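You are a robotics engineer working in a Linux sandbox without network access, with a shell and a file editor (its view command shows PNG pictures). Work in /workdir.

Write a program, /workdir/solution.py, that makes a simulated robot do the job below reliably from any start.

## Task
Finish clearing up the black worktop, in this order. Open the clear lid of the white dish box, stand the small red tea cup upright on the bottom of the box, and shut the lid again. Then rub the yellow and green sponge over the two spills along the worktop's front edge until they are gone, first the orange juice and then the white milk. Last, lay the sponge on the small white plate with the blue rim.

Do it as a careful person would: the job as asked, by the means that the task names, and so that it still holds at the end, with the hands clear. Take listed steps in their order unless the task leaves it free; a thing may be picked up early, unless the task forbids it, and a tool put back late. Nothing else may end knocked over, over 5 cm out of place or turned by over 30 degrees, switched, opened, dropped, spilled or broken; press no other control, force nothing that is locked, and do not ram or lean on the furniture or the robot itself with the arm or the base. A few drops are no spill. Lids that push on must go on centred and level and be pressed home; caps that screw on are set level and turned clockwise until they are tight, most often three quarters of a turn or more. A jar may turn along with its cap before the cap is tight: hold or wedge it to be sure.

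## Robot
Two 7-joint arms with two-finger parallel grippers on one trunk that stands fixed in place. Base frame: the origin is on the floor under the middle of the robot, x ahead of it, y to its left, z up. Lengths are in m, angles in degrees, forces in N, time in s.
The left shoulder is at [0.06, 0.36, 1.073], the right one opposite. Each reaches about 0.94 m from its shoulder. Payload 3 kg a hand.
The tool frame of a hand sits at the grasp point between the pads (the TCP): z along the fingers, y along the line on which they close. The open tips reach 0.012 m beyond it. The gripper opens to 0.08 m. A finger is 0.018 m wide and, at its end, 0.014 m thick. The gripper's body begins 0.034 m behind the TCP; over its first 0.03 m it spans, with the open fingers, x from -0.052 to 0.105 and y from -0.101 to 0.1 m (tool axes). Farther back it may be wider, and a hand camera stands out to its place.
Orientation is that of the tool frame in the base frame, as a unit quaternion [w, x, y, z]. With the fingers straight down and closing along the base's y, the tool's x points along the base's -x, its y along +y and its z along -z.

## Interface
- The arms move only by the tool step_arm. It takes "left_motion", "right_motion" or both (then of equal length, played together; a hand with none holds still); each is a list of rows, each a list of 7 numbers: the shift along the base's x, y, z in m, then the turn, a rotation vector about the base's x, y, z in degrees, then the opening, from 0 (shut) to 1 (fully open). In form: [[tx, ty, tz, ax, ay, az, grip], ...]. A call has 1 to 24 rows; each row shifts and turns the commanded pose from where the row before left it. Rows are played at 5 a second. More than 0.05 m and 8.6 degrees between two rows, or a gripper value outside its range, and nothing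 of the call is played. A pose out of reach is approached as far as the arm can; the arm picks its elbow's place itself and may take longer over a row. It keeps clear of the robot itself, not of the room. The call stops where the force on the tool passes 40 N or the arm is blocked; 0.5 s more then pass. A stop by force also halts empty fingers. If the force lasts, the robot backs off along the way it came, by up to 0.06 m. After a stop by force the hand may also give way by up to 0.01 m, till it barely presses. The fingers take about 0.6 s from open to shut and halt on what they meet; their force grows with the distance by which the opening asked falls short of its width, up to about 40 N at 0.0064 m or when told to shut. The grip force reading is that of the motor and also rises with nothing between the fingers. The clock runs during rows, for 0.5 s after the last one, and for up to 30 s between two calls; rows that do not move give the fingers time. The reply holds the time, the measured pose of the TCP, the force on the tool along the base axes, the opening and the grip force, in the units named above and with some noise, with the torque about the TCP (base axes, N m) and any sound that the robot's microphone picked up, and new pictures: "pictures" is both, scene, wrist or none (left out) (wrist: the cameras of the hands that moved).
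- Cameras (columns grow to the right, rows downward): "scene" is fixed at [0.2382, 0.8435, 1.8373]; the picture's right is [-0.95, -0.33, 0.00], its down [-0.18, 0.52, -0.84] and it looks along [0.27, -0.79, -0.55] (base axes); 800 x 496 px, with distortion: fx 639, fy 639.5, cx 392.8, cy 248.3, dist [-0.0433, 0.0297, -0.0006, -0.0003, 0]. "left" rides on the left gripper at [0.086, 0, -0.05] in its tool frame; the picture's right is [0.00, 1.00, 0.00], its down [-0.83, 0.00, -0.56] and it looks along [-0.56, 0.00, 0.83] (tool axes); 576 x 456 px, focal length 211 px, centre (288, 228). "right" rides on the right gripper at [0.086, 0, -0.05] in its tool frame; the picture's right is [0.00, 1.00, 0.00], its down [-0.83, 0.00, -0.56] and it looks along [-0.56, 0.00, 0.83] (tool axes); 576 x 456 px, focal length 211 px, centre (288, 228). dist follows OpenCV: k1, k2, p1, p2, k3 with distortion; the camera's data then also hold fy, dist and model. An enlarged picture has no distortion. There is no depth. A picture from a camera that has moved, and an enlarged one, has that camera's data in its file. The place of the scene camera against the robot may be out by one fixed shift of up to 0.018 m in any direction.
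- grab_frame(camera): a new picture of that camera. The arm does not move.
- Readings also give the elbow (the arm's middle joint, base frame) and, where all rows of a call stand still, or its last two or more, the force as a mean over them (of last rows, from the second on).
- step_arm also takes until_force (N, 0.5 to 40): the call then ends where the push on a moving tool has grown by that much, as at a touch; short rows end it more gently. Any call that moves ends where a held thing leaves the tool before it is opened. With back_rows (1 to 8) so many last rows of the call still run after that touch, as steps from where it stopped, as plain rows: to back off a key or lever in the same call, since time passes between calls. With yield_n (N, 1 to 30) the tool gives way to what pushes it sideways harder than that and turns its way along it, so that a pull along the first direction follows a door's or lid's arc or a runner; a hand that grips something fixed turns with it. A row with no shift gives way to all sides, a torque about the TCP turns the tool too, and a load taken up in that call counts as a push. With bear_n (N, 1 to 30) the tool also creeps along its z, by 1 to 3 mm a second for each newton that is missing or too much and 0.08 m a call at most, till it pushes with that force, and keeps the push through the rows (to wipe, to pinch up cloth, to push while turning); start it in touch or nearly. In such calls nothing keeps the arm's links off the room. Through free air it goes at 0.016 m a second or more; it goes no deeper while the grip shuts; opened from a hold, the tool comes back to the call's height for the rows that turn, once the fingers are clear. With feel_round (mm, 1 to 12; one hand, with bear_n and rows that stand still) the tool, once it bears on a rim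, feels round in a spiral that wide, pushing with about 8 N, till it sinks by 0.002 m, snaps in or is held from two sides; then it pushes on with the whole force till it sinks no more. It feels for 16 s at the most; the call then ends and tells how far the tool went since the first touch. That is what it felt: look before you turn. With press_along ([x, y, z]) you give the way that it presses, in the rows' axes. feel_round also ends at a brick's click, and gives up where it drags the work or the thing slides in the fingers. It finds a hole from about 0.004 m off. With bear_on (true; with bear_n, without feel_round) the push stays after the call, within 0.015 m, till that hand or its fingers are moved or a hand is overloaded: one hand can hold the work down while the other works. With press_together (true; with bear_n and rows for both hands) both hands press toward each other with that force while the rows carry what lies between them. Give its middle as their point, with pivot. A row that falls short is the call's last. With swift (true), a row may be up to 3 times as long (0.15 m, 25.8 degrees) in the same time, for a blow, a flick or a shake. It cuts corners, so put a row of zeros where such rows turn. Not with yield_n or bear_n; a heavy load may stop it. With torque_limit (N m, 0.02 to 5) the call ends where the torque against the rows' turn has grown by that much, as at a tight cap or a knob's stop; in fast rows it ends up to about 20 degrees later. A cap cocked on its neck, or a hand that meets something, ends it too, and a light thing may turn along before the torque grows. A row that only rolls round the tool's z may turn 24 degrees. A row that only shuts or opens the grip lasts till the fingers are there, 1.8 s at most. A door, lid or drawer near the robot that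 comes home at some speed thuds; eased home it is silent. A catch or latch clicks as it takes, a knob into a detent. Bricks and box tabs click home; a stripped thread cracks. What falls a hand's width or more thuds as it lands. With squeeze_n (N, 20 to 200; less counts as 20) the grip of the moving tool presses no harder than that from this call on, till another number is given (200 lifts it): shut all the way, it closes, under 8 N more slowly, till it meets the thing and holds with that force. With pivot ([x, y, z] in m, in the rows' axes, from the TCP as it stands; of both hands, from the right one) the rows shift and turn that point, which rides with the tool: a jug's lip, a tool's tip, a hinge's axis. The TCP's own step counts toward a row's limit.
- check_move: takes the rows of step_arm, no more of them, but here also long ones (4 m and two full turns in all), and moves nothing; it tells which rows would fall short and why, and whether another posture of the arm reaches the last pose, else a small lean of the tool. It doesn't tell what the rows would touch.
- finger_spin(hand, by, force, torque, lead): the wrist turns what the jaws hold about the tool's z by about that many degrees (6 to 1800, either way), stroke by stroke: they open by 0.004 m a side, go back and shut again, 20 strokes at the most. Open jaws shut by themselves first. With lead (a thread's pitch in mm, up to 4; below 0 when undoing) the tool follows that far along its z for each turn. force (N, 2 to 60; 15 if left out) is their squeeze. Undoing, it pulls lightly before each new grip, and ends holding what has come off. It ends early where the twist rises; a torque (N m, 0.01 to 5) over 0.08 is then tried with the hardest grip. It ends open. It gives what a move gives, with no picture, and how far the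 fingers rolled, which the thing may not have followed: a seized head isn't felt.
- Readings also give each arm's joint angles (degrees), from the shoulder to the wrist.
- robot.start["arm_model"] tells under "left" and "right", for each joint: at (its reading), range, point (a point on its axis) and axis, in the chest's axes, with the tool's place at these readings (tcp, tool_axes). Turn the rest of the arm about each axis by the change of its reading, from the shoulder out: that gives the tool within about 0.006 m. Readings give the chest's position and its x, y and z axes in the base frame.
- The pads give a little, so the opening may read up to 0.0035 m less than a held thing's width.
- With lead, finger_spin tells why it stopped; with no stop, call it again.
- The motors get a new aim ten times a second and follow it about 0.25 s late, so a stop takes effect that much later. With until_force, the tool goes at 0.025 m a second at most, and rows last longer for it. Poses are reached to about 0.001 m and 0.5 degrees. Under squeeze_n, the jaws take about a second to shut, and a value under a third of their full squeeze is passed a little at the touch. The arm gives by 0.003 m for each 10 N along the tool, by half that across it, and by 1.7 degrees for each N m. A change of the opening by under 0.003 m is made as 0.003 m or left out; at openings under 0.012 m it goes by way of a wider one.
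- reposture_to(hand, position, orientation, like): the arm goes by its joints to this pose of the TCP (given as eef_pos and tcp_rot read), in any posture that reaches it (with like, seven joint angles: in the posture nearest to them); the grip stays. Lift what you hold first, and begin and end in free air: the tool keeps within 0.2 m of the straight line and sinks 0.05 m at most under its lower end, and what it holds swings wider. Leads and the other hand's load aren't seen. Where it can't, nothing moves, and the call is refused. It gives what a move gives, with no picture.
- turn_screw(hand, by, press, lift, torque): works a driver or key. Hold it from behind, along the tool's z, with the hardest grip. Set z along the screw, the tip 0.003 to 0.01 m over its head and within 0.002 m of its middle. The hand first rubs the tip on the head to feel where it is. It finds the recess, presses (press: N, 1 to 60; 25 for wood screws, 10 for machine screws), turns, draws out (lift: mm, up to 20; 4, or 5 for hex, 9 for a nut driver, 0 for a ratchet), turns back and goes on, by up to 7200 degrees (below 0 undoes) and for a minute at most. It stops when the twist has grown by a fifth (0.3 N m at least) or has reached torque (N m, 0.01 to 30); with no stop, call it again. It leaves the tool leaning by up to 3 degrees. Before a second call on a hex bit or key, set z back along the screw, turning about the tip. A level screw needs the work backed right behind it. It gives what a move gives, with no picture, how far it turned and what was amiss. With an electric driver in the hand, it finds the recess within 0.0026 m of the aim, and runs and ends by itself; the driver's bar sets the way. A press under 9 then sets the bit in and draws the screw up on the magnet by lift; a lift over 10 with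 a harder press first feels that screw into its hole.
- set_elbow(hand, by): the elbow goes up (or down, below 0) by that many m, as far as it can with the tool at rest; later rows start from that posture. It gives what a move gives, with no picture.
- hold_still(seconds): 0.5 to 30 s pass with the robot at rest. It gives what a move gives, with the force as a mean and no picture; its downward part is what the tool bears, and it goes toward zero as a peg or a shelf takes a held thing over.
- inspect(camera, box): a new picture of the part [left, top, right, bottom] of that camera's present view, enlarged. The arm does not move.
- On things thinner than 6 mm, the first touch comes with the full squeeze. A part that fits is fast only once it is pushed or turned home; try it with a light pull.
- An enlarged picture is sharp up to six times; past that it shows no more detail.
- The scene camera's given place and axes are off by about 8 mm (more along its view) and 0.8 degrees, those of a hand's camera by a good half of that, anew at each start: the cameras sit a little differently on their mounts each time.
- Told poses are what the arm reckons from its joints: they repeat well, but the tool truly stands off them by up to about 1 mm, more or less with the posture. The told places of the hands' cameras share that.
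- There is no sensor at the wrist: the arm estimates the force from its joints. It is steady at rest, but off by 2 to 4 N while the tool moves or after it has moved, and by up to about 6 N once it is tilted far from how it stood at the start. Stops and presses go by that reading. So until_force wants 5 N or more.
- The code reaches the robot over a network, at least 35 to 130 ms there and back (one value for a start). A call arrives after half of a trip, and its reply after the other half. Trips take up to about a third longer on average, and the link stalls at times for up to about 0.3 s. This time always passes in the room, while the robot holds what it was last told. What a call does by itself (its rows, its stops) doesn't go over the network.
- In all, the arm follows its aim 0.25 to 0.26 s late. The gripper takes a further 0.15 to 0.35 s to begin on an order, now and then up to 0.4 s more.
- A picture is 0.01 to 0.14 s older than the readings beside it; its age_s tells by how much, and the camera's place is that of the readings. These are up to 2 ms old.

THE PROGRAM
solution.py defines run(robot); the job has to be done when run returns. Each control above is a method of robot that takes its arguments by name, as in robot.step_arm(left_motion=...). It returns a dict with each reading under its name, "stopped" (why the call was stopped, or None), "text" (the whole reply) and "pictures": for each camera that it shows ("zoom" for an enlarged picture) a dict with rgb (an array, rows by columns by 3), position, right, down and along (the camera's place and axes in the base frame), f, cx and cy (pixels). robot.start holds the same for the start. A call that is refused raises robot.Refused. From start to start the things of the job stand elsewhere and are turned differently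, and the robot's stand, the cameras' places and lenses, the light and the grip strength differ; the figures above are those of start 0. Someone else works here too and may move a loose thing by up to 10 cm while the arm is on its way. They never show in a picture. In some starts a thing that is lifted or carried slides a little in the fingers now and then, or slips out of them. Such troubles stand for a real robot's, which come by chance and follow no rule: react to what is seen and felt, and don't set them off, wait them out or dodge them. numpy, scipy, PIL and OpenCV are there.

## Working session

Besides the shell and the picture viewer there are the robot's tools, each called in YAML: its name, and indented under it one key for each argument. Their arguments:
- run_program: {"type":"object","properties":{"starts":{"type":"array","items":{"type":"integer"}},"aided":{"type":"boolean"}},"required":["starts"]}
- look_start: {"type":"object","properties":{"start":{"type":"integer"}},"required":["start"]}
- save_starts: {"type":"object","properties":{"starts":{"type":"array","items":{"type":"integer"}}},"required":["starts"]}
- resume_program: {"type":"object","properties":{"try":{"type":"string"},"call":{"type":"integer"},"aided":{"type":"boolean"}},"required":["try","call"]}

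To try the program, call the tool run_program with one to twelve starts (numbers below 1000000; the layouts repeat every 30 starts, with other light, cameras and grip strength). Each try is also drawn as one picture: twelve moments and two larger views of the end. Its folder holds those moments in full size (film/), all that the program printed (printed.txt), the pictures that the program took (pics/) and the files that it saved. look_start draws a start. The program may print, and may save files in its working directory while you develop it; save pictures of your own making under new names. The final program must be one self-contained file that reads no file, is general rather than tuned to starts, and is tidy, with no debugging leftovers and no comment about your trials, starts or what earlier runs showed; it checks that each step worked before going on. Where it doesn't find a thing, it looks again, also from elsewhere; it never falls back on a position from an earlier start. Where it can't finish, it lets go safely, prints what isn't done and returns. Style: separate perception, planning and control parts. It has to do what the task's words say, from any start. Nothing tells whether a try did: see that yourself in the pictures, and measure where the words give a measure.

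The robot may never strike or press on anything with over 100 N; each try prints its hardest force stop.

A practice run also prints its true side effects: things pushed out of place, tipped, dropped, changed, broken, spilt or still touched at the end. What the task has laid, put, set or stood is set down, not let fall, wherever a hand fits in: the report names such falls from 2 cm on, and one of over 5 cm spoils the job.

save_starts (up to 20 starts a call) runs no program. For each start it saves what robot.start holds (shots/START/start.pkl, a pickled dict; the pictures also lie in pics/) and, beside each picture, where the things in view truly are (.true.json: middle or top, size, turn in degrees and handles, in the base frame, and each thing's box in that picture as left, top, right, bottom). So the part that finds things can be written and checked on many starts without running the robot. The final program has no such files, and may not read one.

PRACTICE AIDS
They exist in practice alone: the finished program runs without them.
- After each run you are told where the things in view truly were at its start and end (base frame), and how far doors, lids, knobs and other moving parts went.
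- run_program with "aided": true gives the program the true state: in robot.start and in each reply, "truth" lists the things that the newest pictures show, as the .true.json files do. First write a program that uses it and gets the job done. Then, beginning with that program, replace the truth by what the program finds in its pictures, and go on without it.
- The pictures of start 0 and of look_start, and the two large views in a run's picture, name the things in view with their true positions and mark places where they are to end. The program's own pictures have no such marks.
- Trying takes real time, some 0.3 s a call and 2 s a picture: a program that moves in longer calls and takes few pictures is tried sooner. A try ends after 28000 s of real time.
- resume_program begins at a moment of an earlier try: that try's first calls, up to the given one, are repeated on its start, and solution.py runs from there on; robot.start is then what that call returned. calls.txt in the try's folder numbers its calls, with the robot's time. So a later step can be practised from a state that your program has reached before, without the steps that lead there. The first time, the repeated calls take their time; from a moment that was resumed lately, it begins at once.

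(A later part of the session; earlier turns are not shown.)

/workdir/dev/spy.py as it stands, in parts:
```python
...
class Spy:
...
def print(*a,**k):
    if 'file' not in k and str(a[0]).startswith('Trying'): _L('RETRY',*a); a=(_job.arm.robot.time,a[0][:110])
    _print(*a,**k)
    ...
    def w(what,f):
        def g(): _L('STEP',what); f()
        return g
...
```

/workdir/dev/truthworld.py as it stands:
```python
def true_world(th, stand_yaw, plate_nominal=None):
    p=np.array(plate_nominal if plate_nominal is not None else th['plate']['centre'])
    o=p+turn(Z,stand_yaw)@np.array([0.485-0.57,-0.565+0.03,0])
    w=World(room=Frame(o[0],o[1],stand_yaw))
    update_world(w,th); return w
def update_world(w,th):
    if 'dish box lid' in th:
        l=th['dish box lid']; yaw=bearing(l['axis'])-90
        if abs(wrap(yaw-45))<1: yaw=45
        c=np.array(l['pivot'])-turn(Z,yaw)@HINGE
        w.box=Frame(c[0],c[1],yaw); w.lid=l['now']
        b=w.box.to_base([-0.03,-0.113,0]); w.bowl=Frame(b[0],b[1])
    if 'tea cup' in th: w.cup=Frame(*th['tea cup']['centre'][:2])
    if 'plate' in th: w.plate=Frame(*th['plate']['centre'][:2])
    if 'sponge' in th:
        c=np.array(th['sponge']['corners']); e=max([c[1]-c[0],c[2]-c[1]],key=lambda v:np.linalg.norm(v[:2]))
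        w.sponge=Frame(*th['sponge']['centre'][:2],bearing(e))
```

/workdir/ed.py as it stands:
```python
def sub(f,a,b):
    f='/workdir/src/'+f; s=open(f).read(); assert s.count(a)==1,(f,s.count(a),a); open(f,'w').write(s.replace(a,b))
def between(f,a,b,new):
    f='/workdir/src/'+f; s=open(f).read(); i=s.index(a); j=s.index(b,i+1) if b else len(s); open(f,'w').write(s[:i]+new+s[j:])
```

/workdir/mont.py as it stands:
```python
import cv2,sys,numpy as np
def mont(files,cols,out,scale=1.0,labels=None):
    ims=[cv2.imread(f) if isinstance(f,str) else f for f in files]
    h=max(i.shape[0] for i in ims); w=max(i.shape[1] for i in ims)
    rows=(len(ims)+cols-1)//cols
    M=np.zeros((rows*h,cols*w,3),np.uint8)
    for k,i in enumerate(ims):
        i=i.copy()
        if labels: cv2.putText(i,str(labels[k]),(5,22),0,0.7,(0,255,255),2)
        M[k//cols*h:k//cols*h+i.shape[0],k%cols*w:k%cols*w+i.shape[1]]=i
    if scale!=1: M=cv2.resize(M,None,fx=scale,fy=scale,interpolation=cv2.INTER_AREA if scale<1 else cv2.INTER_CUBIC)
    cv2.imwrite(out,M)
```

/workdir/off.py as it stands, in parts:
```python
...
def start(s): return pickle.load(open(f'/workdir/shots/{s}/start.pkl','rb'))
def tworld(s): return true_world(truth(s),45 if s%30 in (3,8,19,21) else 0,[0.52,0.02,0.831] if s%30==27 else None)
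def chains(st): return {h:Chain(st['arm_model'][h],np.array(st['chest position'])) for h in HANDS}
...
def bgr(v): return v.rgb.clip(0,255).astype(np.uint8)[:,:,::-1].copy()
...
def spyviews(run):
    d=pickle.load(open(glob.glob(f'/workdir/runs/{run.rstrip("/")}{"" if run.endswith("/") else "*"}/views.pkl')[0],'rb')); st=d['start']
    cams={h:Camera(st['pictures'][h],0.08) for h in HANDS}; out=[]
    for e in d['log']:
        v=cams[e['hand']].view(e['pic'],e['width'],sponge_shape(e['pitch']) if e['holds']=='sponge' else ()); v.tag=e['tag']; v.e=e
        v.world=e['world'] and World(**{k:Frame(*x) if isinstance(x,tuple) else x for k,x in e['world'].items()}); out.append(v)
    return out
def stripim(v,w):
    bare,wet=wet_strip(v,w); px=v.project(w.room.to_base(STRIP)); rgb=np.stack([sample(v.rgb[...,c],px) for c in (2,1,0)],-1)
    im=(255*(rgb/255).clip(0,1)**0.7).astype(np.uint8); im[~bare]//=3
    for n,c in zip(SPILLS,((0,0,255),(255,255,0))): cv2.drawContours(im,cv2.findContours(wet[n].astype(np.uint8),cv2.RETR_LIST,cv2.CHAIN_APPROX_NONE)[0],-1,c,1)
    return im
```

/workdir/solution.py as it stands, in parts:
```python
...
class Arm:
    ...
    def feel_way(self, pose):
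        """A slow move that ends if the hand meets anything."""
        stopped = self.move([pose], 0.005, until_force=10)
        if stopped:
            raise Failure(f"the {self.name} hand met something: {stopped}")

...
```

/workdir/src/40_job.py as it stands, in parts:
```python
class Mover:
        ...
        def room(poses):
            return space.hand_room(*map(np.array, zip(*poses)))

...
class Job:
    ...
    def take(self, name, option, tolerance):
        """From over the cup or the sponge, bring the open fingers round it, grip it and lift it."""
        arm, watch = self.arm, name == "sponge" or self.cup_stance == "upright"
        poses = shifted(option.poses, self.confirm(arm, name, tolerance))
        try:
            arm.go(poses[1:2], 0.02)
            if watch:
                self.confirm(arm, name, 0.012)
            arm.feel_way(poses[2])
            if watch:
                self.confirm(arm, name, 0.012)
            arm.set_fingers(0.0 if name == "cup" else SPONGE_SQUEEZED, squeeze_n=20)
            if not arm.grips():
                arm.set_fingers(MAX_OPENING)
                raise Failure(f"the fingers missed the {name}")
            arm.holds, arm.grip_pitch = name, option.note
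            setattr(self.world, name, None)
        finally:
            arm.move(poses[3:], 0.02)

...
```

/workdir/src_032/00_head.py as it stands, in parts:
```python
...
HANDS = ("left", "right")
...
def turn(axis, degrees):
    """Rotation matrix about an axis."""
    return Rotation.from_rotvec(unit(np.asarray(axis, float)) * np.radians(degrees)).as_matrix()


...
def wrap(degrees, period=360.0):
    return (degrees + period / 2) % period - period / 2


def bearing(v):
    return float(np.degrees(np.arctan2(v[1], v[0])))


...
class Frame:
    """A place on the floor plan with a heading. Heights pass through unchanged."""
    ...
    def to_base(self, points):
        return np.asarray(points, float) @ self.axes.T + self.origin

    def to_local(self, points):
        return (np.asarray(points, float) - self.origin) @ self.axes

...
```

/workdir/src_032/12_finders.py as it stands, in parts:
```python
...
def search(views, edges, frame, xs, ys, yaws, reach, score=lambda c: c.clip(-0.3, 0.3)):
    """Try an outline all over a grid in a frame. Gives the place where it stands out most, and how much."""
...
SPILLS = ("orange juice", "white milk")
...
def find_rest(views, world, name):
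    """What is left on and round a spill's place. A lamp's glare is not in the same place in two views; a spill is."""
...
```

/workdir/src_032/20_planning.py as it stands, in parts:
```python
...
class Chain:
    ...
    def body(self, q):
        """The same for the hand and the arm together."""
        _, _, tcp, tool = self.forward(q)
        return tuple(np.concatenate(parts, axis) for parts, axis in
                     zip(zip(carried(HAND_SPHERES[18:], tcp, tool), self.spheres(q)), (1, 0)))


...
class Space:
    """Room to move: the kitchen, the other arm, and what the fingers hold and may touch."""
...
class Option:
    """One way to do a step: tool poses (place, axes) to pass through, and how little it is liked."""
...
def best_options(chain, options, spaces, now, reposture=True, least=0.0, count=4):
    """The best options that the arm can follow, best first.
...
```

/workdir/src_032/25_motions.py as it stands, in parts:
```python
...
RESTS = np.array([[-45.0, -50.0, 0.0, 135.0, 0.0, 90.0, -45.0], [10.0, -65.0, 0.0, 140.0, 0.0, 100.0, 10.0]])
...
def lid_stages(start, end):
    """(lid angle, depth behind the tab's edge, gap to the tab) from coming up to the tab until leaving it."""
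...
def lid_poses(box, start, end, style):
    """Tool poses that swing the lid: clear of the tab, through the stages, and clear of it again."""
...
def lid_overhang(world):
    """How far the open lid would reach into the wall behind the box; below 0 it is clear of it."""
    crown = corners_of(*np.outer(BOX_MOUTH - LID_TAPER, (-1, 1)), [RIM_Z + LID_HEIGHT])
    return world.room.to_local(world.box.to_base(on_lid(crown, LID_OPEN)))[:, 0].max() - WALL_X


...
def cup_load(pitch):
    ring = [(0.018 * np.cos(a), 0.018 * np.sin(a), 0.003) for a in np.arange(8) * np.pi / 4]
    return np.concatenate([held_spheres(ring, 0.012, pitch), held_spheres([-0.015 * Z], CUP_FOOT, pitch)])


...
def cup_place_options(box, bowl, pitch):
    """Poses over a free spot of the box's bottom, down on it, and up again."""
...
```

run_program:
  starts: [200,201,203,204,206,208]
  aided: true

```text
start 200: the program ran to its end; ended at 357 s after 205 calls; force stops 0; side effects: none; picture: runs/035_start200/film.png
truly, at the start (base frame, m): dish box lid middle [0.737, -0.285, 1.081], turned to -0.0 degrees (shut 0.0, open 80.0); tea cup middle [0.475, -0.477, 0.842], turned 178.0 degrees; dish box top [0.74, -0.285, 0.825], turned -90.0 degrees; sponge middle [0.675, 0.053, 0.836]; plate middle [0.52, 0.02, 0.831], turned -90.0 degrees
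truly, at the end (base frame, m): dish box lid middle [0.738, -0.285, 1.081], turned to -0.0 degrees (shut 0.0, open 80.0); tea cup middle [0.758, -0.243, 0.847], turned 103.0 degrees; dish box top [0.741, -0.285, 0.825], turned -90.0 degrees; sponge middle [0.519, 0.02, 0.844]; plate middle [0.52, 0.02, 0.831], turned -90.0 degrees
truly, parts that move: dish box lid turns from 0 (shut) to 80 (open) degrees: -0 at the start, -0 to 76.2 on the way, -0 at the end; dish cupboard door turns from 0 (shut) to 88 (open) degrees: 0 at the start, 0 to 0 on the way, 0 at the end; gas hob right knob turns from 0 (shut) to 160 (open) degrees: 0 at the start, 0 to 0 on the way, 0 at the end; bowl cupboard door turns from 0 (shut) to 92 (open) degrees: 0 at the start, 0 to 0 on the way, 0 at the end
175.2 Trying again, as the sponge is no longer where it was.
DROP at 6 look [0.067 0.386 0.996]
273.6 Trying again, as the sponge is not in the hand.
290.4 STOP step_arm stopped in row 5 (right hand): the held thing left the tool; the commanded pose is now the measured one
The worktop is cleared.
cpu 37

start 201: the program ran to its end; ended at 309 s after 182 calls; force stops 0; side effects: none; picture: runs/035_start201/film.png
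truly, at the start (base frame, m): dish box lid middle [0.758, 0.355, 1.081], turned to -0.0 degrees (shut 0.0, open 80.0); tea cup middle [0.701, 0.035, 0.842], turned -134.0 degrees; dish box top [0.76, 0.357, 0.825], turned -45.0 degrees; sponge middle [0.528, 0.556, 0.836]; plate middle [0.389, 0.417, 0.831], turned -45.0 degrees; cooker hood fan switch middle [0.288, 0.564, 1.559], slid to -0.0 (shut 0.0, open 0.014); cooker hood light switch middle [0.26, 0.592, 1.559], slid to -0.0 (shut 0.0, open 0.014)
truly, at the end (base frame, m): dish box lid middle [0.762, 0.36, 1.081], turned to -0.0 degrees (shut 0.0, open 80.0); tea cup middle [0.749, 0.403, 0.847], turned 169.0 degrees; sponge middle [0.39, 0.417, 0.843]; plate middle [0.389, 0.417, 0.831], turned -45.0 degrees; cooker hood fan switch middle [0.288, 0.564, 1.559], slid to -0.0 (shut 0.0, open 0.014); cooker hood light switch middle [0.26, 0.592, 1.559], slid to -0.0 (shut 0.0, open 0.014); sink tap spout middle [0.556, -0.869, 1.097], turned to 0.0 degrees (shut -5.0, open 90.0)
truly, parts that move: dish box lid turns from 0 (shut) to 80 (open) degrees: -0 at the start, -0 to 76.2 on the way, -0 at the end; cooker hood fan switch slides from 0 (shut) to 14 (open) mm: -0 at the start, -0 to -0 on the way, -0 at the end; cooker hood light switch slides from 0 (shut) to 14 (open) mm: -0 at the start, -0 to -0 on the way, -0 at the end; sink tap spout turns from -5 (shut) to 90 (open) degrees: 0 at the start, 0 to 0 on the way, 0 at the end; dish cupboard door turns from 0 (shut) to 88 (open) degrees: 0 at the start, 0 to 0 on the way, 0 at the end; gas hob right knob turns from 0 (shut) to 160 (open) degrees: 0 at the start, 0 to 0 on the way, 0 at the end; bowl cupboard door turns from 0 (shut) to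 92 (open) degrees: 0 at the start, 0 to 0 on the way, 0 at the end
DROP at 10 look [0.067 0.384 1.121]
266.7 Trying again, as the sponge is not in the hand.
The worktop is cleared.
cpu 30

start 203: the program ran to its end; ended at 455 s after 231 calls; force stops 0; side effects: none; picture: runs/035_start203/film.png
truly, at the start (base frame, m): dish box lid middle [0.737, -0.335, 1.081], turned to -0.0 degrees (shut 0.0, open 80.0); tea cup middle [0.518, -0.278, 0.842], turned -9.0 degrees; dish box top [0.74, -0.335, 0.825], turned -90.0 degrees; sponge middle [0.797, -0.032, 0.836]; plate middle [0.52, -0.03, 0.831], turned -90.0 degrees; cooker hood fan switch middle [0.552, 0.145, 1.559], slid to -0.0 (shut 0.0, open 0.014); cooker hood light switch middle [0.552, 0.185, 1.559], slid to -0.0 (shut 0.0, open 0.014)
truly, at the end (base frame, m): dish box lid middle [0.737, -0.335, 1.081], turned to -0.0 degrees (shut 0.0, open 80.0); tea cup middle [0.755, -0.295, 0.847], turned -81.0 degrees; dish box top [0.74, -0.335, 0.825], turned -90.0 degrees; sponge middle [0.519, -0.029, 0.844]; plate middle [0.52, -0.03, 0.831], turned -90.0 degrees
truly, parts that move: dish box lid turns from 0 (shut) to 80 (open) degrees: -0 at the start, -0 to 76.1 on the way, -0 at the end; cooker hood fan switch slides from 0 (shut) to 14 (open) mm: -0 at the start, -0 to -0 on the way, -0 at the end; cooker hood light switch slides from 0 (shut) to 14 (open) mm: -0 at the start, -0 to -0 on the way, -0 at the end; cooker hood grease filter turns from 0 (shut) to 80 (open) degrees: 0 at the start, 0 to 0 on the way, 0 at the end; dish cupboard door turns from 0 (shut) to 88 (open) degrees: 0 at the start, 0 to 0 on the way, 0 at the end; gas hob right knob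 turns from 0 (shut) to 160 (open) degrees: 0 at the start, 0 to 0 on the way, 0 at the end; bowl cupboard door turns from 0 (shut) to 92 (open) degrees: 0 at the start, 0 to 0 on the way, 0 at the end
59.2 Trying again, as the cup has moved.
DROP at 9 look [0.071 0.387 0.996]
282.4 Trying again, as the sponge is not in the hand.
The worktop is cleared.
cpu 48

start 204: the program ran to its end; ended at 334 s after 186 calls; force stops 0; side effects: none; picture: runs/035_start204/film.png
truly, at the start (base frame, m): dish box lid middle [0.737, -0.285, 1.081], turned to -0.0 degrees (shut 0.0, open 80.0); tea cup middle [0.468, -0.247, 0.842], turned -77.0 degrees; dish box top [0.74, -0.285, 0.825], turned -90.0 degrees; sponge middle [0.747, 0.043, 0.836]; plate middle [0.52, 0.02, 0.831], turned -90.0 degrees
truly, at the end (base frame, m): dish box lid middle [0.742, -0.284, 1.081], turned to -0.0 degrees (shut 0.0, open 80.0); tea cup middle [0.769, -0.243, 0.847], turned -142.0 degrees; dish box top [0.745, -0.284, 0.825], turned -91.0 degrees; sponge middle [0.52, 0.02, 0.844]; plate middle [0.52, 0.02, 0.831], turned -90.0 degrees
truly, parts that move: dish box lid turns from 0 (shut) to 80 (open) degrees: -0 at the start, -0 to 76.1 on the way, -0 at the end; dish cupboard door turns from 0 (shut) to 88 (open) degrees: 0 at the start, 0 to 0 on the way, 0 at the end; bowl cupboard door turns from 0 (shut) to 92 (open) degrees: 0 at the start, 0 to 0 on the way, 0 at the end; gas hob right knob turns from 0 (shut) to 160 (open) degrees: 0 at the start, 0 to 0 on the way, 0 at the end
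DROP at 7 look [0.068 0.385 1.12 ]
254.4 Trying again, as the sponge is not in the hand.
The worktop is cleared.
cpu 33

start 206: the program ran to its end; ended at 312 s after 180 calls; force stops 0; side effects: none; picture: runs/035_start206/film.png
truly, at the start (base frame, m): dish box lid middle [0.687, -0.285, 1.081], turned to -0.0 degrees (shut 0.0, open 80.0); tea cup middle [0.449, -0.24, 0.842], turned -90.0 degrees; dish box top [0.69, -0.285, 0.825], turned -90.0 degrees; sponge middle [0.775, 0.048, 0.836]; plate middle [0.47, 0.02, 0.831], turned -90.0 degrees; cooker hood fan switch middle [0.502, 0.195, 1.559], slid to -0.0 (shut 0.0, open 0.014); cooker hood light switch middle [0.502, 0.235, 1.559], slid to -0.0 (shut 0.0, open 0.014)
truly, at the end (base frame, m): dish box lid middle [0.692, -0.285, 1.081], turned to -0.0 degrees (shut 0.0, open 80.0); tea cup middle [0.717, -0.243, 0.847], turned -165.0 degrees; dish box top [0.695, -0.285, 0.825], turned -90.0 degrees; sponge middle [0.47, 0.02, 0.844]; plate middle [0.47, 0.02, 0.831], turned -90.0 degrees
truly, parts that move: dish box lid turns from 0 (shut) to 80 (open) degrees: -0 at the start, -0 to 76.1 on the way, -0 at the end; cooker hood fan switch slides from 0 (shut) to 14 (open) mm: -0 at the start, -0 to -0 on the way, -0 at the end; cooker hood light switch slides from 0 (shut) to 14 (open) mm: -0 at the start, -0 to -0 on the way, -0 at the end; cooker hood grease filter turns from 0 (shut) to 80 (open) degrees: 0 at the start, 0 to 0 on the way, 0 at the end; dish cupboard door turns from 0 (shut) to 88 (open) degrees: 0 at the start, 0 to 0 on the way, 0 at the end; bowl cupboard door turns from 0 (shut) to 92 (open) degrees: 0 at the start, 0 to 0 on the way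, 0 at the end; gas hob right knob turns from 0 (shut) to 160 (open) degrees: 0 at the start, 0 to 0 on the way, 0 at the end
DROP at 9 look [0.068 0.382 0.996]
270.6 Trying again, as the sponge is not in the hand.
The worktop is cleared.
cpu 30

start 208: the program ran to its end; ended at 353 s after 205 calls; force stops 0; side effects: none; picture: runs/035_start208/film.png
truly, at the start (base frame, m): dish box lid middle [0.737, -0.285, 1.081], turned to -0.0 degrees (shut 0.0, open 80.0); tea cup middle [0.479, -0.459, 0.842], turned -113.0 degrees; dish box top [0.74, -0.285, 0.825], turned -90.0 degrees; sponge middle [0.791, 0.036, 0.836]; plate middle [0.52, 0.02, 0.831], turned -90.0 degrees; cooker hood fan switch middle [0.552, 0.195, 1.559], slid to -0.0 (shut 0.0, open 0.014); cooker hood light switch middle [0.552, 0.235, 1.559], slid to -0.0 (shut 0.0, open 0.014)
truly, at the end (base frame, m): dish box lid middle [0.74, -0.285, 1.081], turned to -0.0 degrees (shut 0.0, open 80.0); tea cup middle [0.762, -0.245, 0.847], turned 172.0 degrees; sponge middle [0.519, 0.02, 0.844]; plate middle [0.52, 0.02, 0.831], turned -90.0 degrees
truly, parts that move: dish box lid turns from 0 (shut) to 80 (open) degrees: -0 at the start, -0 to 76.1 on the way, -0 at the end; cooker hood fan switch slides from 0 (shut) to 14 (open) mm: -0 at the start, -0 to -0 on the way, -0 at the end; cooker hood light switch slides from 0 (shut) to 14 (open) mm: -0 at the start, -0 to -0 on the way, -0 at the end; dish cupboard door turns from 0 (shut) to 88 (open) degrees: 0 at the start, 0 to 0 on the way, 0 at the end; gas hob right knob turns from 0 (shut) to 160 (open) degrees: 0 at the start, 0 to 0 on the way, 0 at the end; gas hob left knob turns from 0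 (shut) to 160 (open) degrees: 0 at the start, 0 to 0 on the way, 0 at the end; cooker hood grease filter turns from 0 (shut) to 80 (open) degrees: 0 at the start, 0 to 0 on the way, 0 at the end; bowl cupboard door turns from 0 (shut) to 92 (open) degrees: 0 at the start, 0 to 0 on the way, 0 at the end
DROP at 10 look [0.067 0.385 1.12 ]
288.2 Trying again, as the sponge is not in the hand.
306.1 Trying again, as the sponge has moved.
The worktop is cleared.
349.1 REFUSED reposture_to it found no way there; nothing moved
cpu 33
```

```bash
cd /workdir; f(){ grep -E 'view|find_sponge|find_cup|RETRY|find_rest|STEP' runs/035_start$1/log.txt | python3 -c "
import sys,re
out=[]
for l in sys.stdin:
    l=l.strip()
    m=re.search(r'x=([-\d.]+), y=([-\d.]+), yaw=([-\d.e]+).*stance=.(\w+).*error=([\d.e-]+)',l)
    if m: out[-1]+=' (%.3f %.3f %.0f %s e%.1f)'%(float(m[1]),float(m[2]),float(m[3]),m[4],1000*float(m[5]))
    elif l.startswith('find'): out[-1]+=' '+l[:20]
    else: out.append(l[:70])
print('\n'.join(out[$2:$3]))"; }; f 200 18 34; echo; f 203 6 200; echo; f 208 -24 200
```

```text
Traceback (most recent call last):
  File "<string>", line 7, in <module>
    if m: out[-1]+=' (%.3f %.3f %.0f %s e%.1f)'%(float(m[1]),float(m[2]),float(m[3]),m[4],1000*float(m[5]))
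          ~~~^^^^
IndexError: list index out of range
Traceback (most recent call last):
  File "<string>", line 7, in <module>
    if m: out[-1]+=' (%.3f %.3f %.0f %s e%.1f)'%(float(m[1]),float(m[2]),float(m[3]),m[4],1000*float(m[5]))
          ~~~^^^^
IndexError: list index out of range
Traceback (most recent call last):
  File "<string>", line 7, in <module>
    if m: out[-1]+=' (%.3f %.3f %.0f %s e%.1f)'%(float(m[1]),float(m[2]),float(m[3]),m[4],1000*float(m[5]))
          ~~~^^^^
IndexError: list index out of range
```

```bash
cd /workdir; cat > sl.py <<'E'
import sys,re
out=['']
for l in open(f'/workdir/runs/{sys.argv[1]}/log.txt'):
    l=l.strip()
    if not re.search(r'^(view|find_sponge|find_cup|RETRY|find_rest|STEP)',l): continue
    m=re.search(r'x=([-\d.]+), y=([-\d.e]+), yaw=([-\d.e]+).*stance=.(\w+).*error=([\d.e-]+)',l)
    if m: out[-1]+=' (%.3f %.3f %.0f %s e%.1f)'%(float(m[1]),float(m[2]),float(m[3]),m[4],1000*float(m[5]))
    elif l.startswith('find'): out[-1]+=' '+l[:20]
    else: out.append(l[:70])
print('\n'.join(out[int(sys.argv[2]):int(sys.argv[3])]))
E
python3 sl.py 035_start200 19 33; echo; python3 sl.py 035_start203 6 200; echo; python3 sl.py 035_start208 -20 200
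```

```text
STEP wipe up the orange juice
view 14 look<seek (0.673 0.053 12 flat e0.6)
view 15 confirm<slide_sponge (0.674 0.054 12 flat e1.7)
view 16 confirm<slide_sponge (0.673 0.036 -37 flat e0.6)
view 17 confirm<take (0.675 0.036 -36 flat e0.6)
view 18 confirm<take (0.675 0.035 -36 flat e1.1)
view 19 confirm<take find_sponge None
RETRY Trying again, as the sponge is no longer where it was.
STEP wipe up the orange juice
view 20 look<seek (0.674 0.036 -36 flat e0.5)
view 21 confirm<slide_sponge (0.674 0.035 144 flat e0.5)
view 22 confirm<slide_sponge (0.673 0.036 -49 flat e0.6)
view 23 confirm<take (0.674 0.036 132 flat e0.6)
view 24 confirm<take (0.674 0.036 132 flat e0.7)

view 3 look<stow_cup
view 4 look<seek (0.517 -0.278 -12 upright e0.1)
view 5 confirm<take (0.517 -0.278 -1 upright e0.0)
view 6 confirm<take (0.519 -0.188 -5 upright e0.1)
RETRY Trying again, as the cup has moved.
STEP stand the cup in the box
view 7 look<seek (0.517 -0.188 6 upright e0.1)
view 8 confirm<take (0.518 -0.189 5 upright e0.0)
view 9 confirm<take (0.517 -0.189 0 upright e0.0)
view 10 confirm<take (0.521 -0.189 50 upright e0.8)
view 11 look<seek (0.753 -0.295 5 upright e0.2)
STEP shut the lid
view 12 survey<shut_lid
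view 13 sight_tab<swing_lid
view 14 sight_tab<swing_lid
view 15 survey<shut_lid
STEP find the spills
view 16 survey<see_spills
STEP wipe up the orange juice
view 17 look<seek (0.795 -0.031 139 flat e0.5)
view 18 confirm<slide_sponge (0.796 -0.032 -40 flat e0.4)
view 19 confirm<slide_sponge (0.677 -0.008 -42 flat e0.7)
view 20 confirm<take (0.677 -0.007 139 flat e0.6)
view 21 confirm<take (0.678 -0.008 139 flat e0.8)
view 22 confirm<take (0.679 -0.009 139 flat e6.6)
view 23 look<spill_left
view 24 look<spill_left find_rest 1676
view 25 look<spill_left
view 26 look<spill_left find_rest 0
STEP wipe up the white milk
view 27 look<spill_left
view 28 look<spill_left find_rest 2812
view 29 look<spill_left
view 30 look<spill_left find_rest 4
RETRY Trying again, as the sponge is not in the hand.
STEP wipe up the white milk
view 31 look<seek (0.520 -0.174 178 flat e0.5)
view 32 confirm<take (0.521 -0.175 -1 flat e0.9)
view 33 confirm<take (0.522 -0.175 179 flat e3.7)
view 34 confirm<take (0.523 -0.175 -1 flat e6.0)
view 35 look<spill_left
view 36 look<spill_left find_rest 7
view 37 look<spill_left
view 38 look<spill_left find_rest 6
view 39 look<spill_left
view 40 look<spill_left find_rest 6
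view 41 look<spill_left
view 42 look<spill_left find_rest 6
view 43 look<spill_left
view 44 look<spill_left find_rest 0
STEP lay the sponge on the plate
view 45 look<seek
view 46 lay_sponge<g
view 47 look<seek
view 48 sponge_on_plate<lay_sponge (0.519 -0.028 180 flat e2.7)

RETRY Trying again, as the sponge is not in the hand.
STEP lay the sponge on the plate
view 28 look<seek
view 29 sponge_on_plate<lay_sponge (0.519 -0.130 179 flat e0.7)
view 30 look<seek (0.518 -0.130 180 flat e0.7)
view 31 confirm<take (0.519 -0.129 180 flat e0.9)
view 32 confirm<take (0.520 -0.129 180 flat e1.9)
view 33 confirm<take (0.518 -0.127 68 flat e7.4)
RETRY Trying again, as the sponge has moved.
STEP lay the sponge on the plate
view 34 look<seek
view 35 sponge_on_plate<lay_sponge (0.518 -0.129 180 flat e1.0)
view 36 look<seek (0.518 -0.130 0 flat e0.8)
view 37 confirm<take (0.519 -0.129 -1 flat e0.9)
view 38 confirm<take (0.519 -0.130 180 flat e1.9)
view 39 confirm<take (0.520 -0.129 1 flat e5.7)
view 40 look<seek
view 41 lay_sponge<g
view 42 look<seek
view 43 sponge_on_plate<lay_sponge (0.522 0.020 179 flat e2.5)
```

```bash
cd /workdir; python3 - <<'E'
from off import *
V=spyviews('035_start203/'); ims=[]
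for i in (27,29,30,37,38,43):
    v=V[i]; w=v.world; im=stripim(v,w)[:70,170:330]
    ims.append(cv2.resize(im,None,fx=4,fy=4,interpolation=cv2.INTER_NEAREST))
print(w.room.to_local(find_rest(V[37:39],V[38].world,SPILLS[1])))
cv2.imwrite('v/a.png',np.vstack([np.hstack(ims[i:i+2]) for i in (0,2,4)]))
E
awk '/view 38/{p=1} /view 41/{p=0} p' runs/035_start203/log.txt | cut -c1-110
```

```text
[[0.104 0.446 0.82 ]
 [0.104 0.448 0.82 ]
 [0.106 0.446 0.82 ]
 [0.106 0.448 0.82 ]
 [0.106 0.45  0.82 ]
 [0.108 0.448 0.82 ]]
   view 38 look<spill_left
       find_plate Frame(x=0.5170730247712796, y=-0.029812889076313704, yaw=-0.04122997229394346)
       find_rest 6
185 337.2 step_arm right {} [0.5039, -0.1409, 0.9013] F [-0.9, 0.1, -0.1] w 0.0384 8.0 q [67.3, 6.4, -39.8, 14
186 338.4 step_arm right {} [0.5395, -0.1411, 0.8654] F [-0.3, 0.3, 1.1] w 0.0384 7.7 q [61.9, 17.6, -34.3, 13
187 341.0 step_arm right {'until_force': 5} [0.5397, -0.1402, 0.839] F [-1.1, 0.7, 2.2] w 0.0386 8.2 q [57.9, 
188 345.0 step_arm right {} [0.5391, -0.1532, 0.8394] F [-0.2, 2.0, 2.3] w 0.0386 7.4 q [55.5, 20.4, -28.3, 13
189 346.3 step_arm right {} [0.5025, -0.153, 0.9] F [-0.2, -0.3, -0.7] w 0.0384 7.5 q [69.0, 5.8, -42.7, 146.0
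190 361.9 hold_still right {} [0.5028, -0.1531, 0.8999] F [-0.3, -0.5, -0.5] w 0.0384 7.8 q [68.9, 5.8, -42.7,
191 363.6 step_arm right {} [0.5047, -0.1773, 0.9962] F [-0.4, 0.1, 0.5] w 0.0384 8.0 q [66.0, -15.5, -44.6, 1
   view 39 look<spill_left
       find_plate Frame(x=0.5178738631976904, y=-0.030809935593706032, yaw=-0.04122997229372378)
193 365.8 step_arm right {} [0.5048, -0.1764, 1.1207] F [0.4, 1.3, -0.4] w 0.0384 7.7 q [70.6, -24.1, -42.4, 1
   view 40 look<spill_left
       find_plate Frame(x=0.5170585018329942, y=-0.030425079292953836, yaw=-0.04122997229390662)
       find_rest 6
195 369.7 step_arm right {} [0.5037, -0.141, 0.9003] F [-0.5, 0.9, 0.2] w 0.0384 7.8 q [74.3, 7.4, -46.4, 144.
196 370.9 step_arm right {} [0.5393, -0.1403, 0.8661] F [-0.2, 0.5, 0.8] w 0.0384 8.0 q [66.4, 18.6, -38.2, 13
197 373.5 step_arm right {'until_force': 5} [0.5404, -0.1395, 0.8392] F [0.7, 0.4, 2.1] w 0.0386 7.9 q [61.7, 
198 377.4 step_arm right {} [0.5384, -0.1525, 0.8393] F [-1.7, 2.0, 1.1] w 0.0386 7.5 q [58.7, 21.1, -30.8, 13
199 378.8 step_arm right {} [0.5028, -0.1526, 0.9] F [-0.6, 0.5, -0.1] w 0.0384 7.5 q [77.5, 6.8, -50.7, 145.9
200 394.4 hold_still right {} [0.5029, -0.1529, 0.9002] F [0.0, 0.6, -1.6] w 0.0384 7.6 q [77.4, 6.8, -50.7, 1
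201 396.2 step_arm right {} [0.5044, -0.177, 0.9963] F [-1.1, 0.1, -1.5] w 0.0384 7.9 q [70.9, -16.9, -49.6, 1
```

View /workdir/v/a.png

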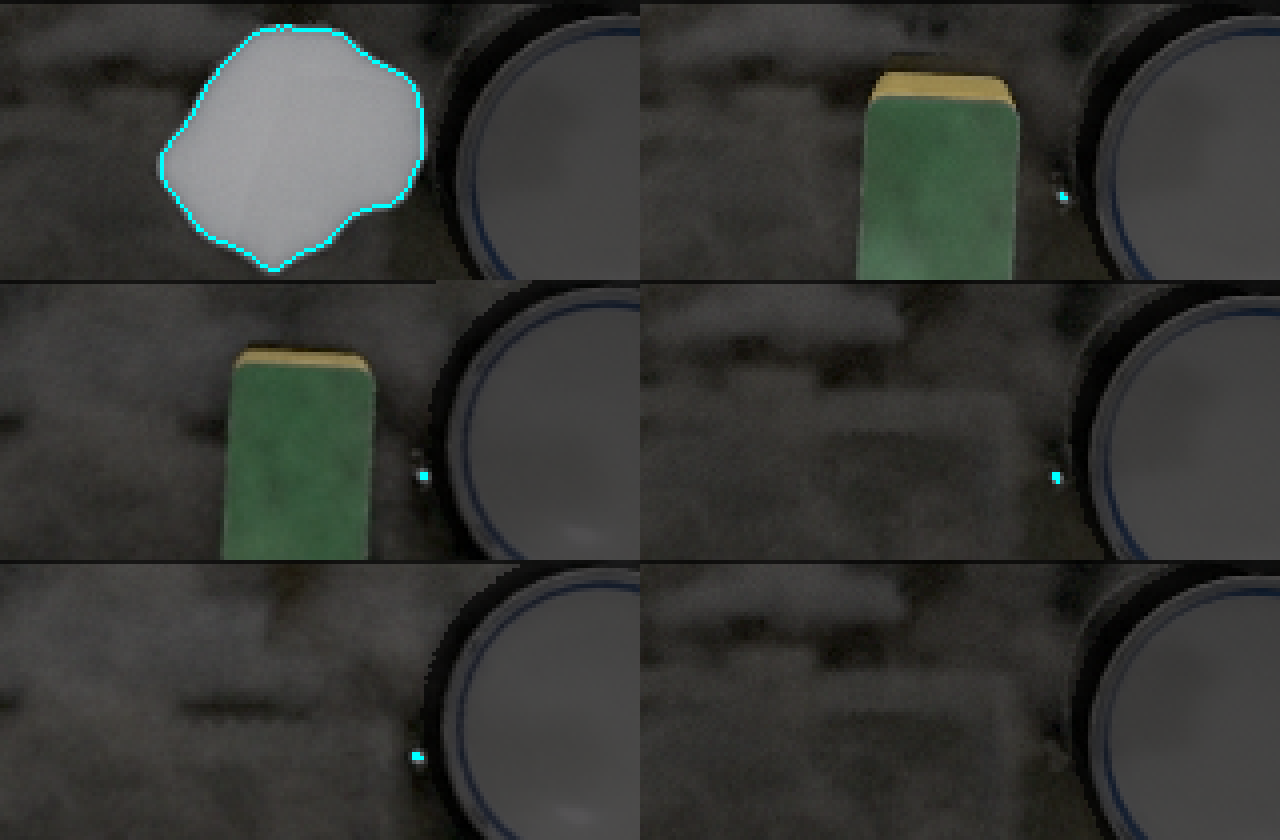

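```bash
cd /workdir; python3 - <<'E'
from ed import *
sub('40_job.py','''            arm.feel_way(poses[2])
            if watch:
''','''            arm.feel_way(poses[2])
            if watch and name == "cup":  # by now the sponge would fill the picture
''')
E
./mkc.sh; cp solution.py good_035.py; rm -rf src_032; cp -r src src_035
grep -n -B1 -A6 "squeeze_n': 40" runs/032_start175/log.txt | cut -c1-130
python3 - <<'E'
from off import *
V=spyviews('032_start159/'); v=V[0]; w=V[1].world; print(w.box,w.room)
im=bgr(v); im=cv2.resize((255*(im/255.)**0.7).astype(np.uint8)[60:400,100:480],None,fx=3,fy=3,interpolation=cv2.INTER_CUBIC)
cv2.imwrite('v/a.png',im[::-1,::-1])
E
```

```text
26-12 20.1 step_arm right {} [0.6969, -0.2516, 1.0108] F [-1.5, -1.7, 1.3] w 0.0257 0.1 q [-3.4, 14.0, 21.4, 125.6, -121.6, 51.9, 
27:13 21.4 step_arm right {'squeeze_n': 40} [0.6968, -0.2516, 1.0113] F [-2.4, -1.5, 0.1] w 0.0109 37.5 q [-3.1, 14.1, 21.4, 125.9
28-14 26.2 step_arm right {} [0.5725, -0.2523, 1.023] F [5.5, -2.8, -0.6] w 0.0104 38.1 q [-0.7, -5.7, 23.8, 147.4, -117.2, 52.9, 
29-15 27.5 step_arm right {} [0.5709, -0.2511, 1.0221] F [1.5, -3.3, -0.7] w 0.0264 0.1 q [-0.6, -5.9, 23.8, 147.4, -115.9, 52.2, 
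30-16 28.7 step_arm right {} [0.5265, -0.231, 1.034] F [0.7, -3.4, -1.1] w 0.0264 0.0 q [2.8, -13.5, 26.2, 153.0, -108.3, 52.0, 54
31-17 30.2 step_arm right {} [0.5265, -0.2311, 1.0343] F [0.8, -2.4, -2.2] w 0.08 0.0 q [2.8, -13.6, 26.2, 152.9, -108.2, 51.8, 54
32-18 31.8 reposture_to right {} [0.5416, -0.2829, 1.158] F [-0.6, -2.2, -2.2] w 0.08 0.1 q [6.4, -21.0, 18.4, 141.2, -73.2, 60.8,
33-19 33.4 reposture_to right {} [0.5055, -0.2947, 1.2436] F [-0.9, -0.6, -0.9] w 0.08 0.0 q [10.1, -28.1, 10.7, 129.5, -38.4, 70.
--
121-87 144.3 step_arm right {} [0.5788, -0.254, 1.0549] F [-1.2, -0.7, -0.2] w 0.026 0.1 q [-39.0, -16.7, 58.6, 144.9, -112.4, 39.
122:88 145.6 step_arm right {'squeeze_n': 40} [0.5787, -0.2538, 1.055] F [-1.1, -0.9, -1.3] w 0.0093 37.6 q [-39.1, -16.6, 59.2, 1
123-89 150.3 step_arm right {} [0.6814, -0.253, 1.023] F [-5.9, -4.4, 0.1] w 0.0104 38.0 q [-39.0, 18.3, 59.7, 130.0, -125.7, 62.0
124-90 152.1 step_arm right {} [0.6814, -0.2531, 1.0233] F [-1.6, -2.1, 0.4] w 0.026 0.0 q [-39.0, 18.2, 59.7, 130.0, -125.5, 61.8
125-91 153.4 step_arm right {} [0.639, -0.2331, 1.0344] F [-0.5, -1.9, -1.6] w 0.026 0.0 q [-41.1, 7.4, 63.8, 135.5, -118.2, 56.3,
126-92 155.0 step_arm right {} [0.6392, -0.2331, 1.0344] F [-0.6, -2.0, -1.7] w 0.08 0.0 q [-41.1, 7.4, 63.8, 135.5, -118.2, 56.3,
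127-93 156.8 reposture_to right {} [0.6403, -0.3426, 1.1314] F [-0.6, -0.2, -3.1] w 0.08 0.1 q [-43.7, -2.8, 59.3, 124.2, -73.9, 6
128-94 158.6 reposture_to right {} [0.5995, -0.3476, 1.217] F [0.0, -1.4, -1.1] w 0.08 0.0 q [-40.0, -13.3, 48.3, 113.4, -29.7, 70
Frame(x=0.7243153744597575, y=-0.2897560725753603, yaw=176.52213982412553) Frame(x=0.382934973596027, y=-0.514040521649371, yaw=-0.7089271261279407)
```

View /workdir/v/a.png

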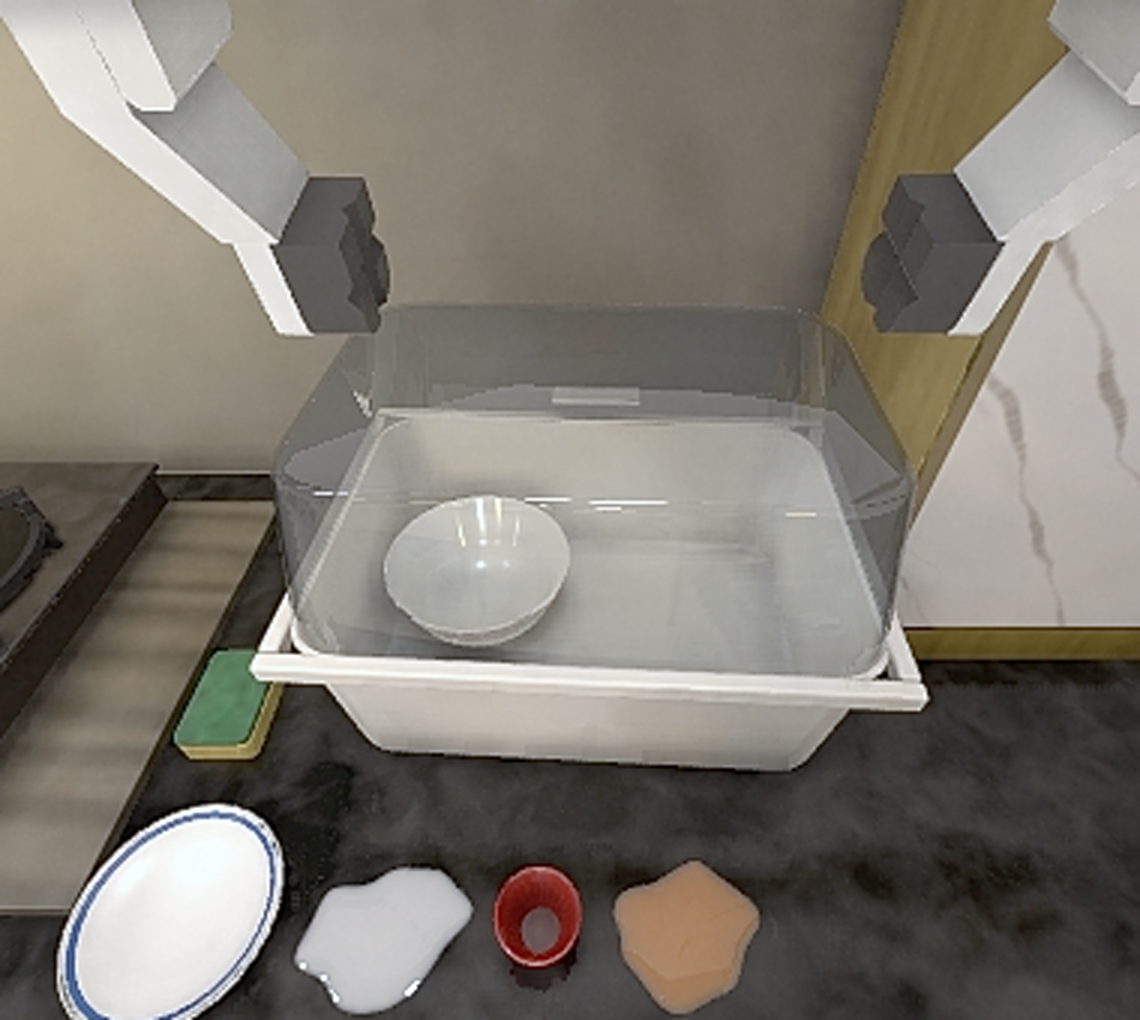

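```bash
cd /workdir; cat > t34.py <<'E'
from off import *
import sys
st=start(9); C=chains(st); w=tworld(9); print(w.room,w.room.to_local(w.box.origin),w.box.yaw)
oth={h:tuple(a[0] if a.ndim==3 else a for a in C['left' if h=='right' else 'right'].body(RESTS[0])) for h in HANDS}
def lid_opts(box,a,b,facing):
    off=wrap(facing-box.yaw); 
    yaws=sorted({0,np.sign(off)*14,np.sign(off)*30,np.sign(off)*45})
    styles=itertools.product(itertools.product((-45,-25,0,25,45),yaws,(42,52,66)),itertools.product([0],np.sign(off)*np.array([0,25,45]),(56,68)))
    return [Option(lid_poses(box,a,b,s),abs(s[0][0])/30+abs(s[0][1])/40+abs(s[1][1])/60+max(0,55-s[0][2])/25,s) for s in styles]
for psi,(x,y) in itertools.product(map(int,sys.argv[1:]),[(0.32,0.29),(0.32,0.35),(0.27,0.33)]):
    box=Frame(*w.room.to_base([x,y,0])[:2],psi); ww=replace(w,box=box,bowl=None,cup=None,sponge=None); line=f'{psi} {x} {y} over {lid_overhang(ww):.3f}'
    for h in HANDS:
        ch=C[h]; res=[]
        for a,b in ((0,76),(76,8),(8,0)):
            angles=[a]+[s[0] for s in lid_stages(a,b)]+[b]
            sp=[Space(replace(ww,lid=g),oth[h],0.0,('lid','rim')) for g in angles]
            o=best_options(ch,lid_opts(box,a,b,bearing(box.origin-ch.shoulder)),sp,RESTS[0],least=-0.003)
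            res.append((round(o[0].cost,1),tuple(int(k) for k in np.ravel(o[0].note))) if o else None)
        bowl=Frame(*box.to_base([-0.03,-0.113,0])[:2])
        sp=[Space(replace(ww,lid=76,bowl=bowl),oth[h],0.08,('worktop',),cup_load(15))]*2
        opts=cup_place_options(box,bowl,15)
        opts+=[replace(o,poses=[(p,turn(Z,-np.sign(psi)*90)@a) for p,a in o.poses]) for o in opts]
        o=best_options(ch,opts,sp,RESTS[0])
        line+=f'\n    {h} {res} cup {round(o[0].cost,1) if o else None}'
    print(line,flush=True)
E
(python3 t34.py 120 105 90 > /tmp/a.txt &  python3 t34.py 75 -90 -110 > /tmp/b.txt; wait; cat /tmp/a.txt /tmp/b.txt)
```

```text
Frame(x=np.float64(0.385), y=np.float64(-0.5149999999999999), yaw=0) [0.343 0.23  0.   ] -182.86240522611178
120 0.32 0.29 over -0.230
    left [None, None, None] cup None
    right [None, None, None] cup None
120 0.32 0.35 over -0.230
    left [None, None, None] cup None
    right [None, None, None] cup None
120 0.27 0.33 over -0.280
    left [None, None, None] cup None
    right [None, None, None] cup None
105 0.32 0.29 over -0.158
    left [None, None, None] cup None
    right [None, None, None] cup 1.3
105 0.32 0.35 over -0.158
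    left [None, None, None] cup None
    right [None, (6.6, (-45, -14, 42, 0, -25, 56)), None] cup 1.2
105 0.27 0.33 over -0.208
    left [None, None, None] cup None
    right [None, (4.6, (-25, -14, 42, 0, -25, 56)), (5.3, (-45, 0, 42, 0, 0, 56))] cup 1.3
90 0.32 0.29 over -0.095
    left [None, None, None] cup None
    right [None, (6.5, (-45, -14, 42, 0, -25, 56)), None] cup 1.0
90 0.32 0.35 over -0.095
    left [None, None, None] cup None
    right [(5.9, (-45, -14, 52, 0, 0, 68)), (4.0, (-25, 0, 52, 0, -25, 56)), (2.2, (-25, 0, 42, 0, 0, 56))] cup 1.0
90 0.27 0.33 over -0.145
    left [None, None, None] cup None
    right [(3.9, (-25, -14, 52, 0, 0, 68)), (3.6, (0, -14, 42, 0, -25, 56)), (2.1, (-25, 0, 42, 0, 0, 56))] cup 1.0
Frame(x=np.float64(0.385), y=np.float64(-0.5149999999999999), yaw=0) [0.343 0.23  0.   ] -182.86240522611178
75 0.32 0.29 over -0.029
    left [None, None, None] cup None
    right [(4.0, (-25, -14, 52, 0, 0, 68)), (3.7, (0, -30, 66, 0, -25, 56)), (2.1, (-25, 0, 42, 0, 0, 56))] cup 0.8
75 0.32 0.35 over -0.029
    left [None, None, None] cup 4.9
    right [(1.8, (0, -14, 66, 0, 0, 68)), (2.9, (0, 0, 52, 0, -25, 56)), (1.2, (0, 0, 42, 0, 0, 56))] cup 0.8
75 0.27 0.33 over -0.079
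    left [None, None, None] cup 2.7
    right [(1.2, (0, 0, 52, 0, 0, 56)), (2.3, (0, 0, 66, 0, 0, 56)), (0.8, (0, 0, 66, 0, 0, 56))] cup 0.8
-90 0.32 0.29 over -0.095
    left [None, None, (1.0, (0, 0, 66, 0, 0, 56))] cup None
    right [(5.6, (-25, 30, 66, 0, 0, 68)), (4.1, (0, 30, 66, 0, 25, 56)), (3.7, (0, 14, 42, 0, 45, 68))] cup 1.2
-90 0.32 0.35 over -0.095
    left [(1.8, (0, 0, 52, 0, 25, 68)), None, (0.9, (0, 0, 66, 0, 0, 56))] cup None
    right [(7.4, (0, 30, 66, 0, 25, 56)), (4.1, (0, 30, 66, 0, 25, 56)), (5.4, (25, 14, 42, 0, 0, 56))] cup 1.3
-90 0.27 0.33 over -0.145
    left [(1.8, (0, 0, 52, 0, 25, 56)), (8.9, (-45, 14, 66, 0, 45, 68)), (0.9, (0, 0, 66, 0, 0, 56))] cup None
    right [(4.9, (0, 14, 52, 0, 0, 68)), (3.9, (0, 14, 52, 0, 25, 56)), (2.8, (0, 14, 52, 0, 25, 56))] cup 1.2
-110 0.32 0.29 over -0.181
    left [None, None, (1.3, (0, 14, 66, 0, 0, 56))] cup None
    right [None, None, None] cup None
-110 0.32 0.35 over -0.181
    left [(2.7, (0, 0, 52, 0, 25, 68)), (8.0, (-45, 30, 66, 0, 45, 68)), (1.3, (0, 14, 66, 0, 0, 56))] cup None
    right [None, None, None] cup None
-110 0.27 0.33 over -0.231
    left [(1.9, (0, 0, 66, 0, 25, 68)), (4.0, (0, 0, 66, 0, 45, 56)), (0.9, (0, 0, 66, 0, 0, 56))] cup None
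    right [None, None, None] cup None
```

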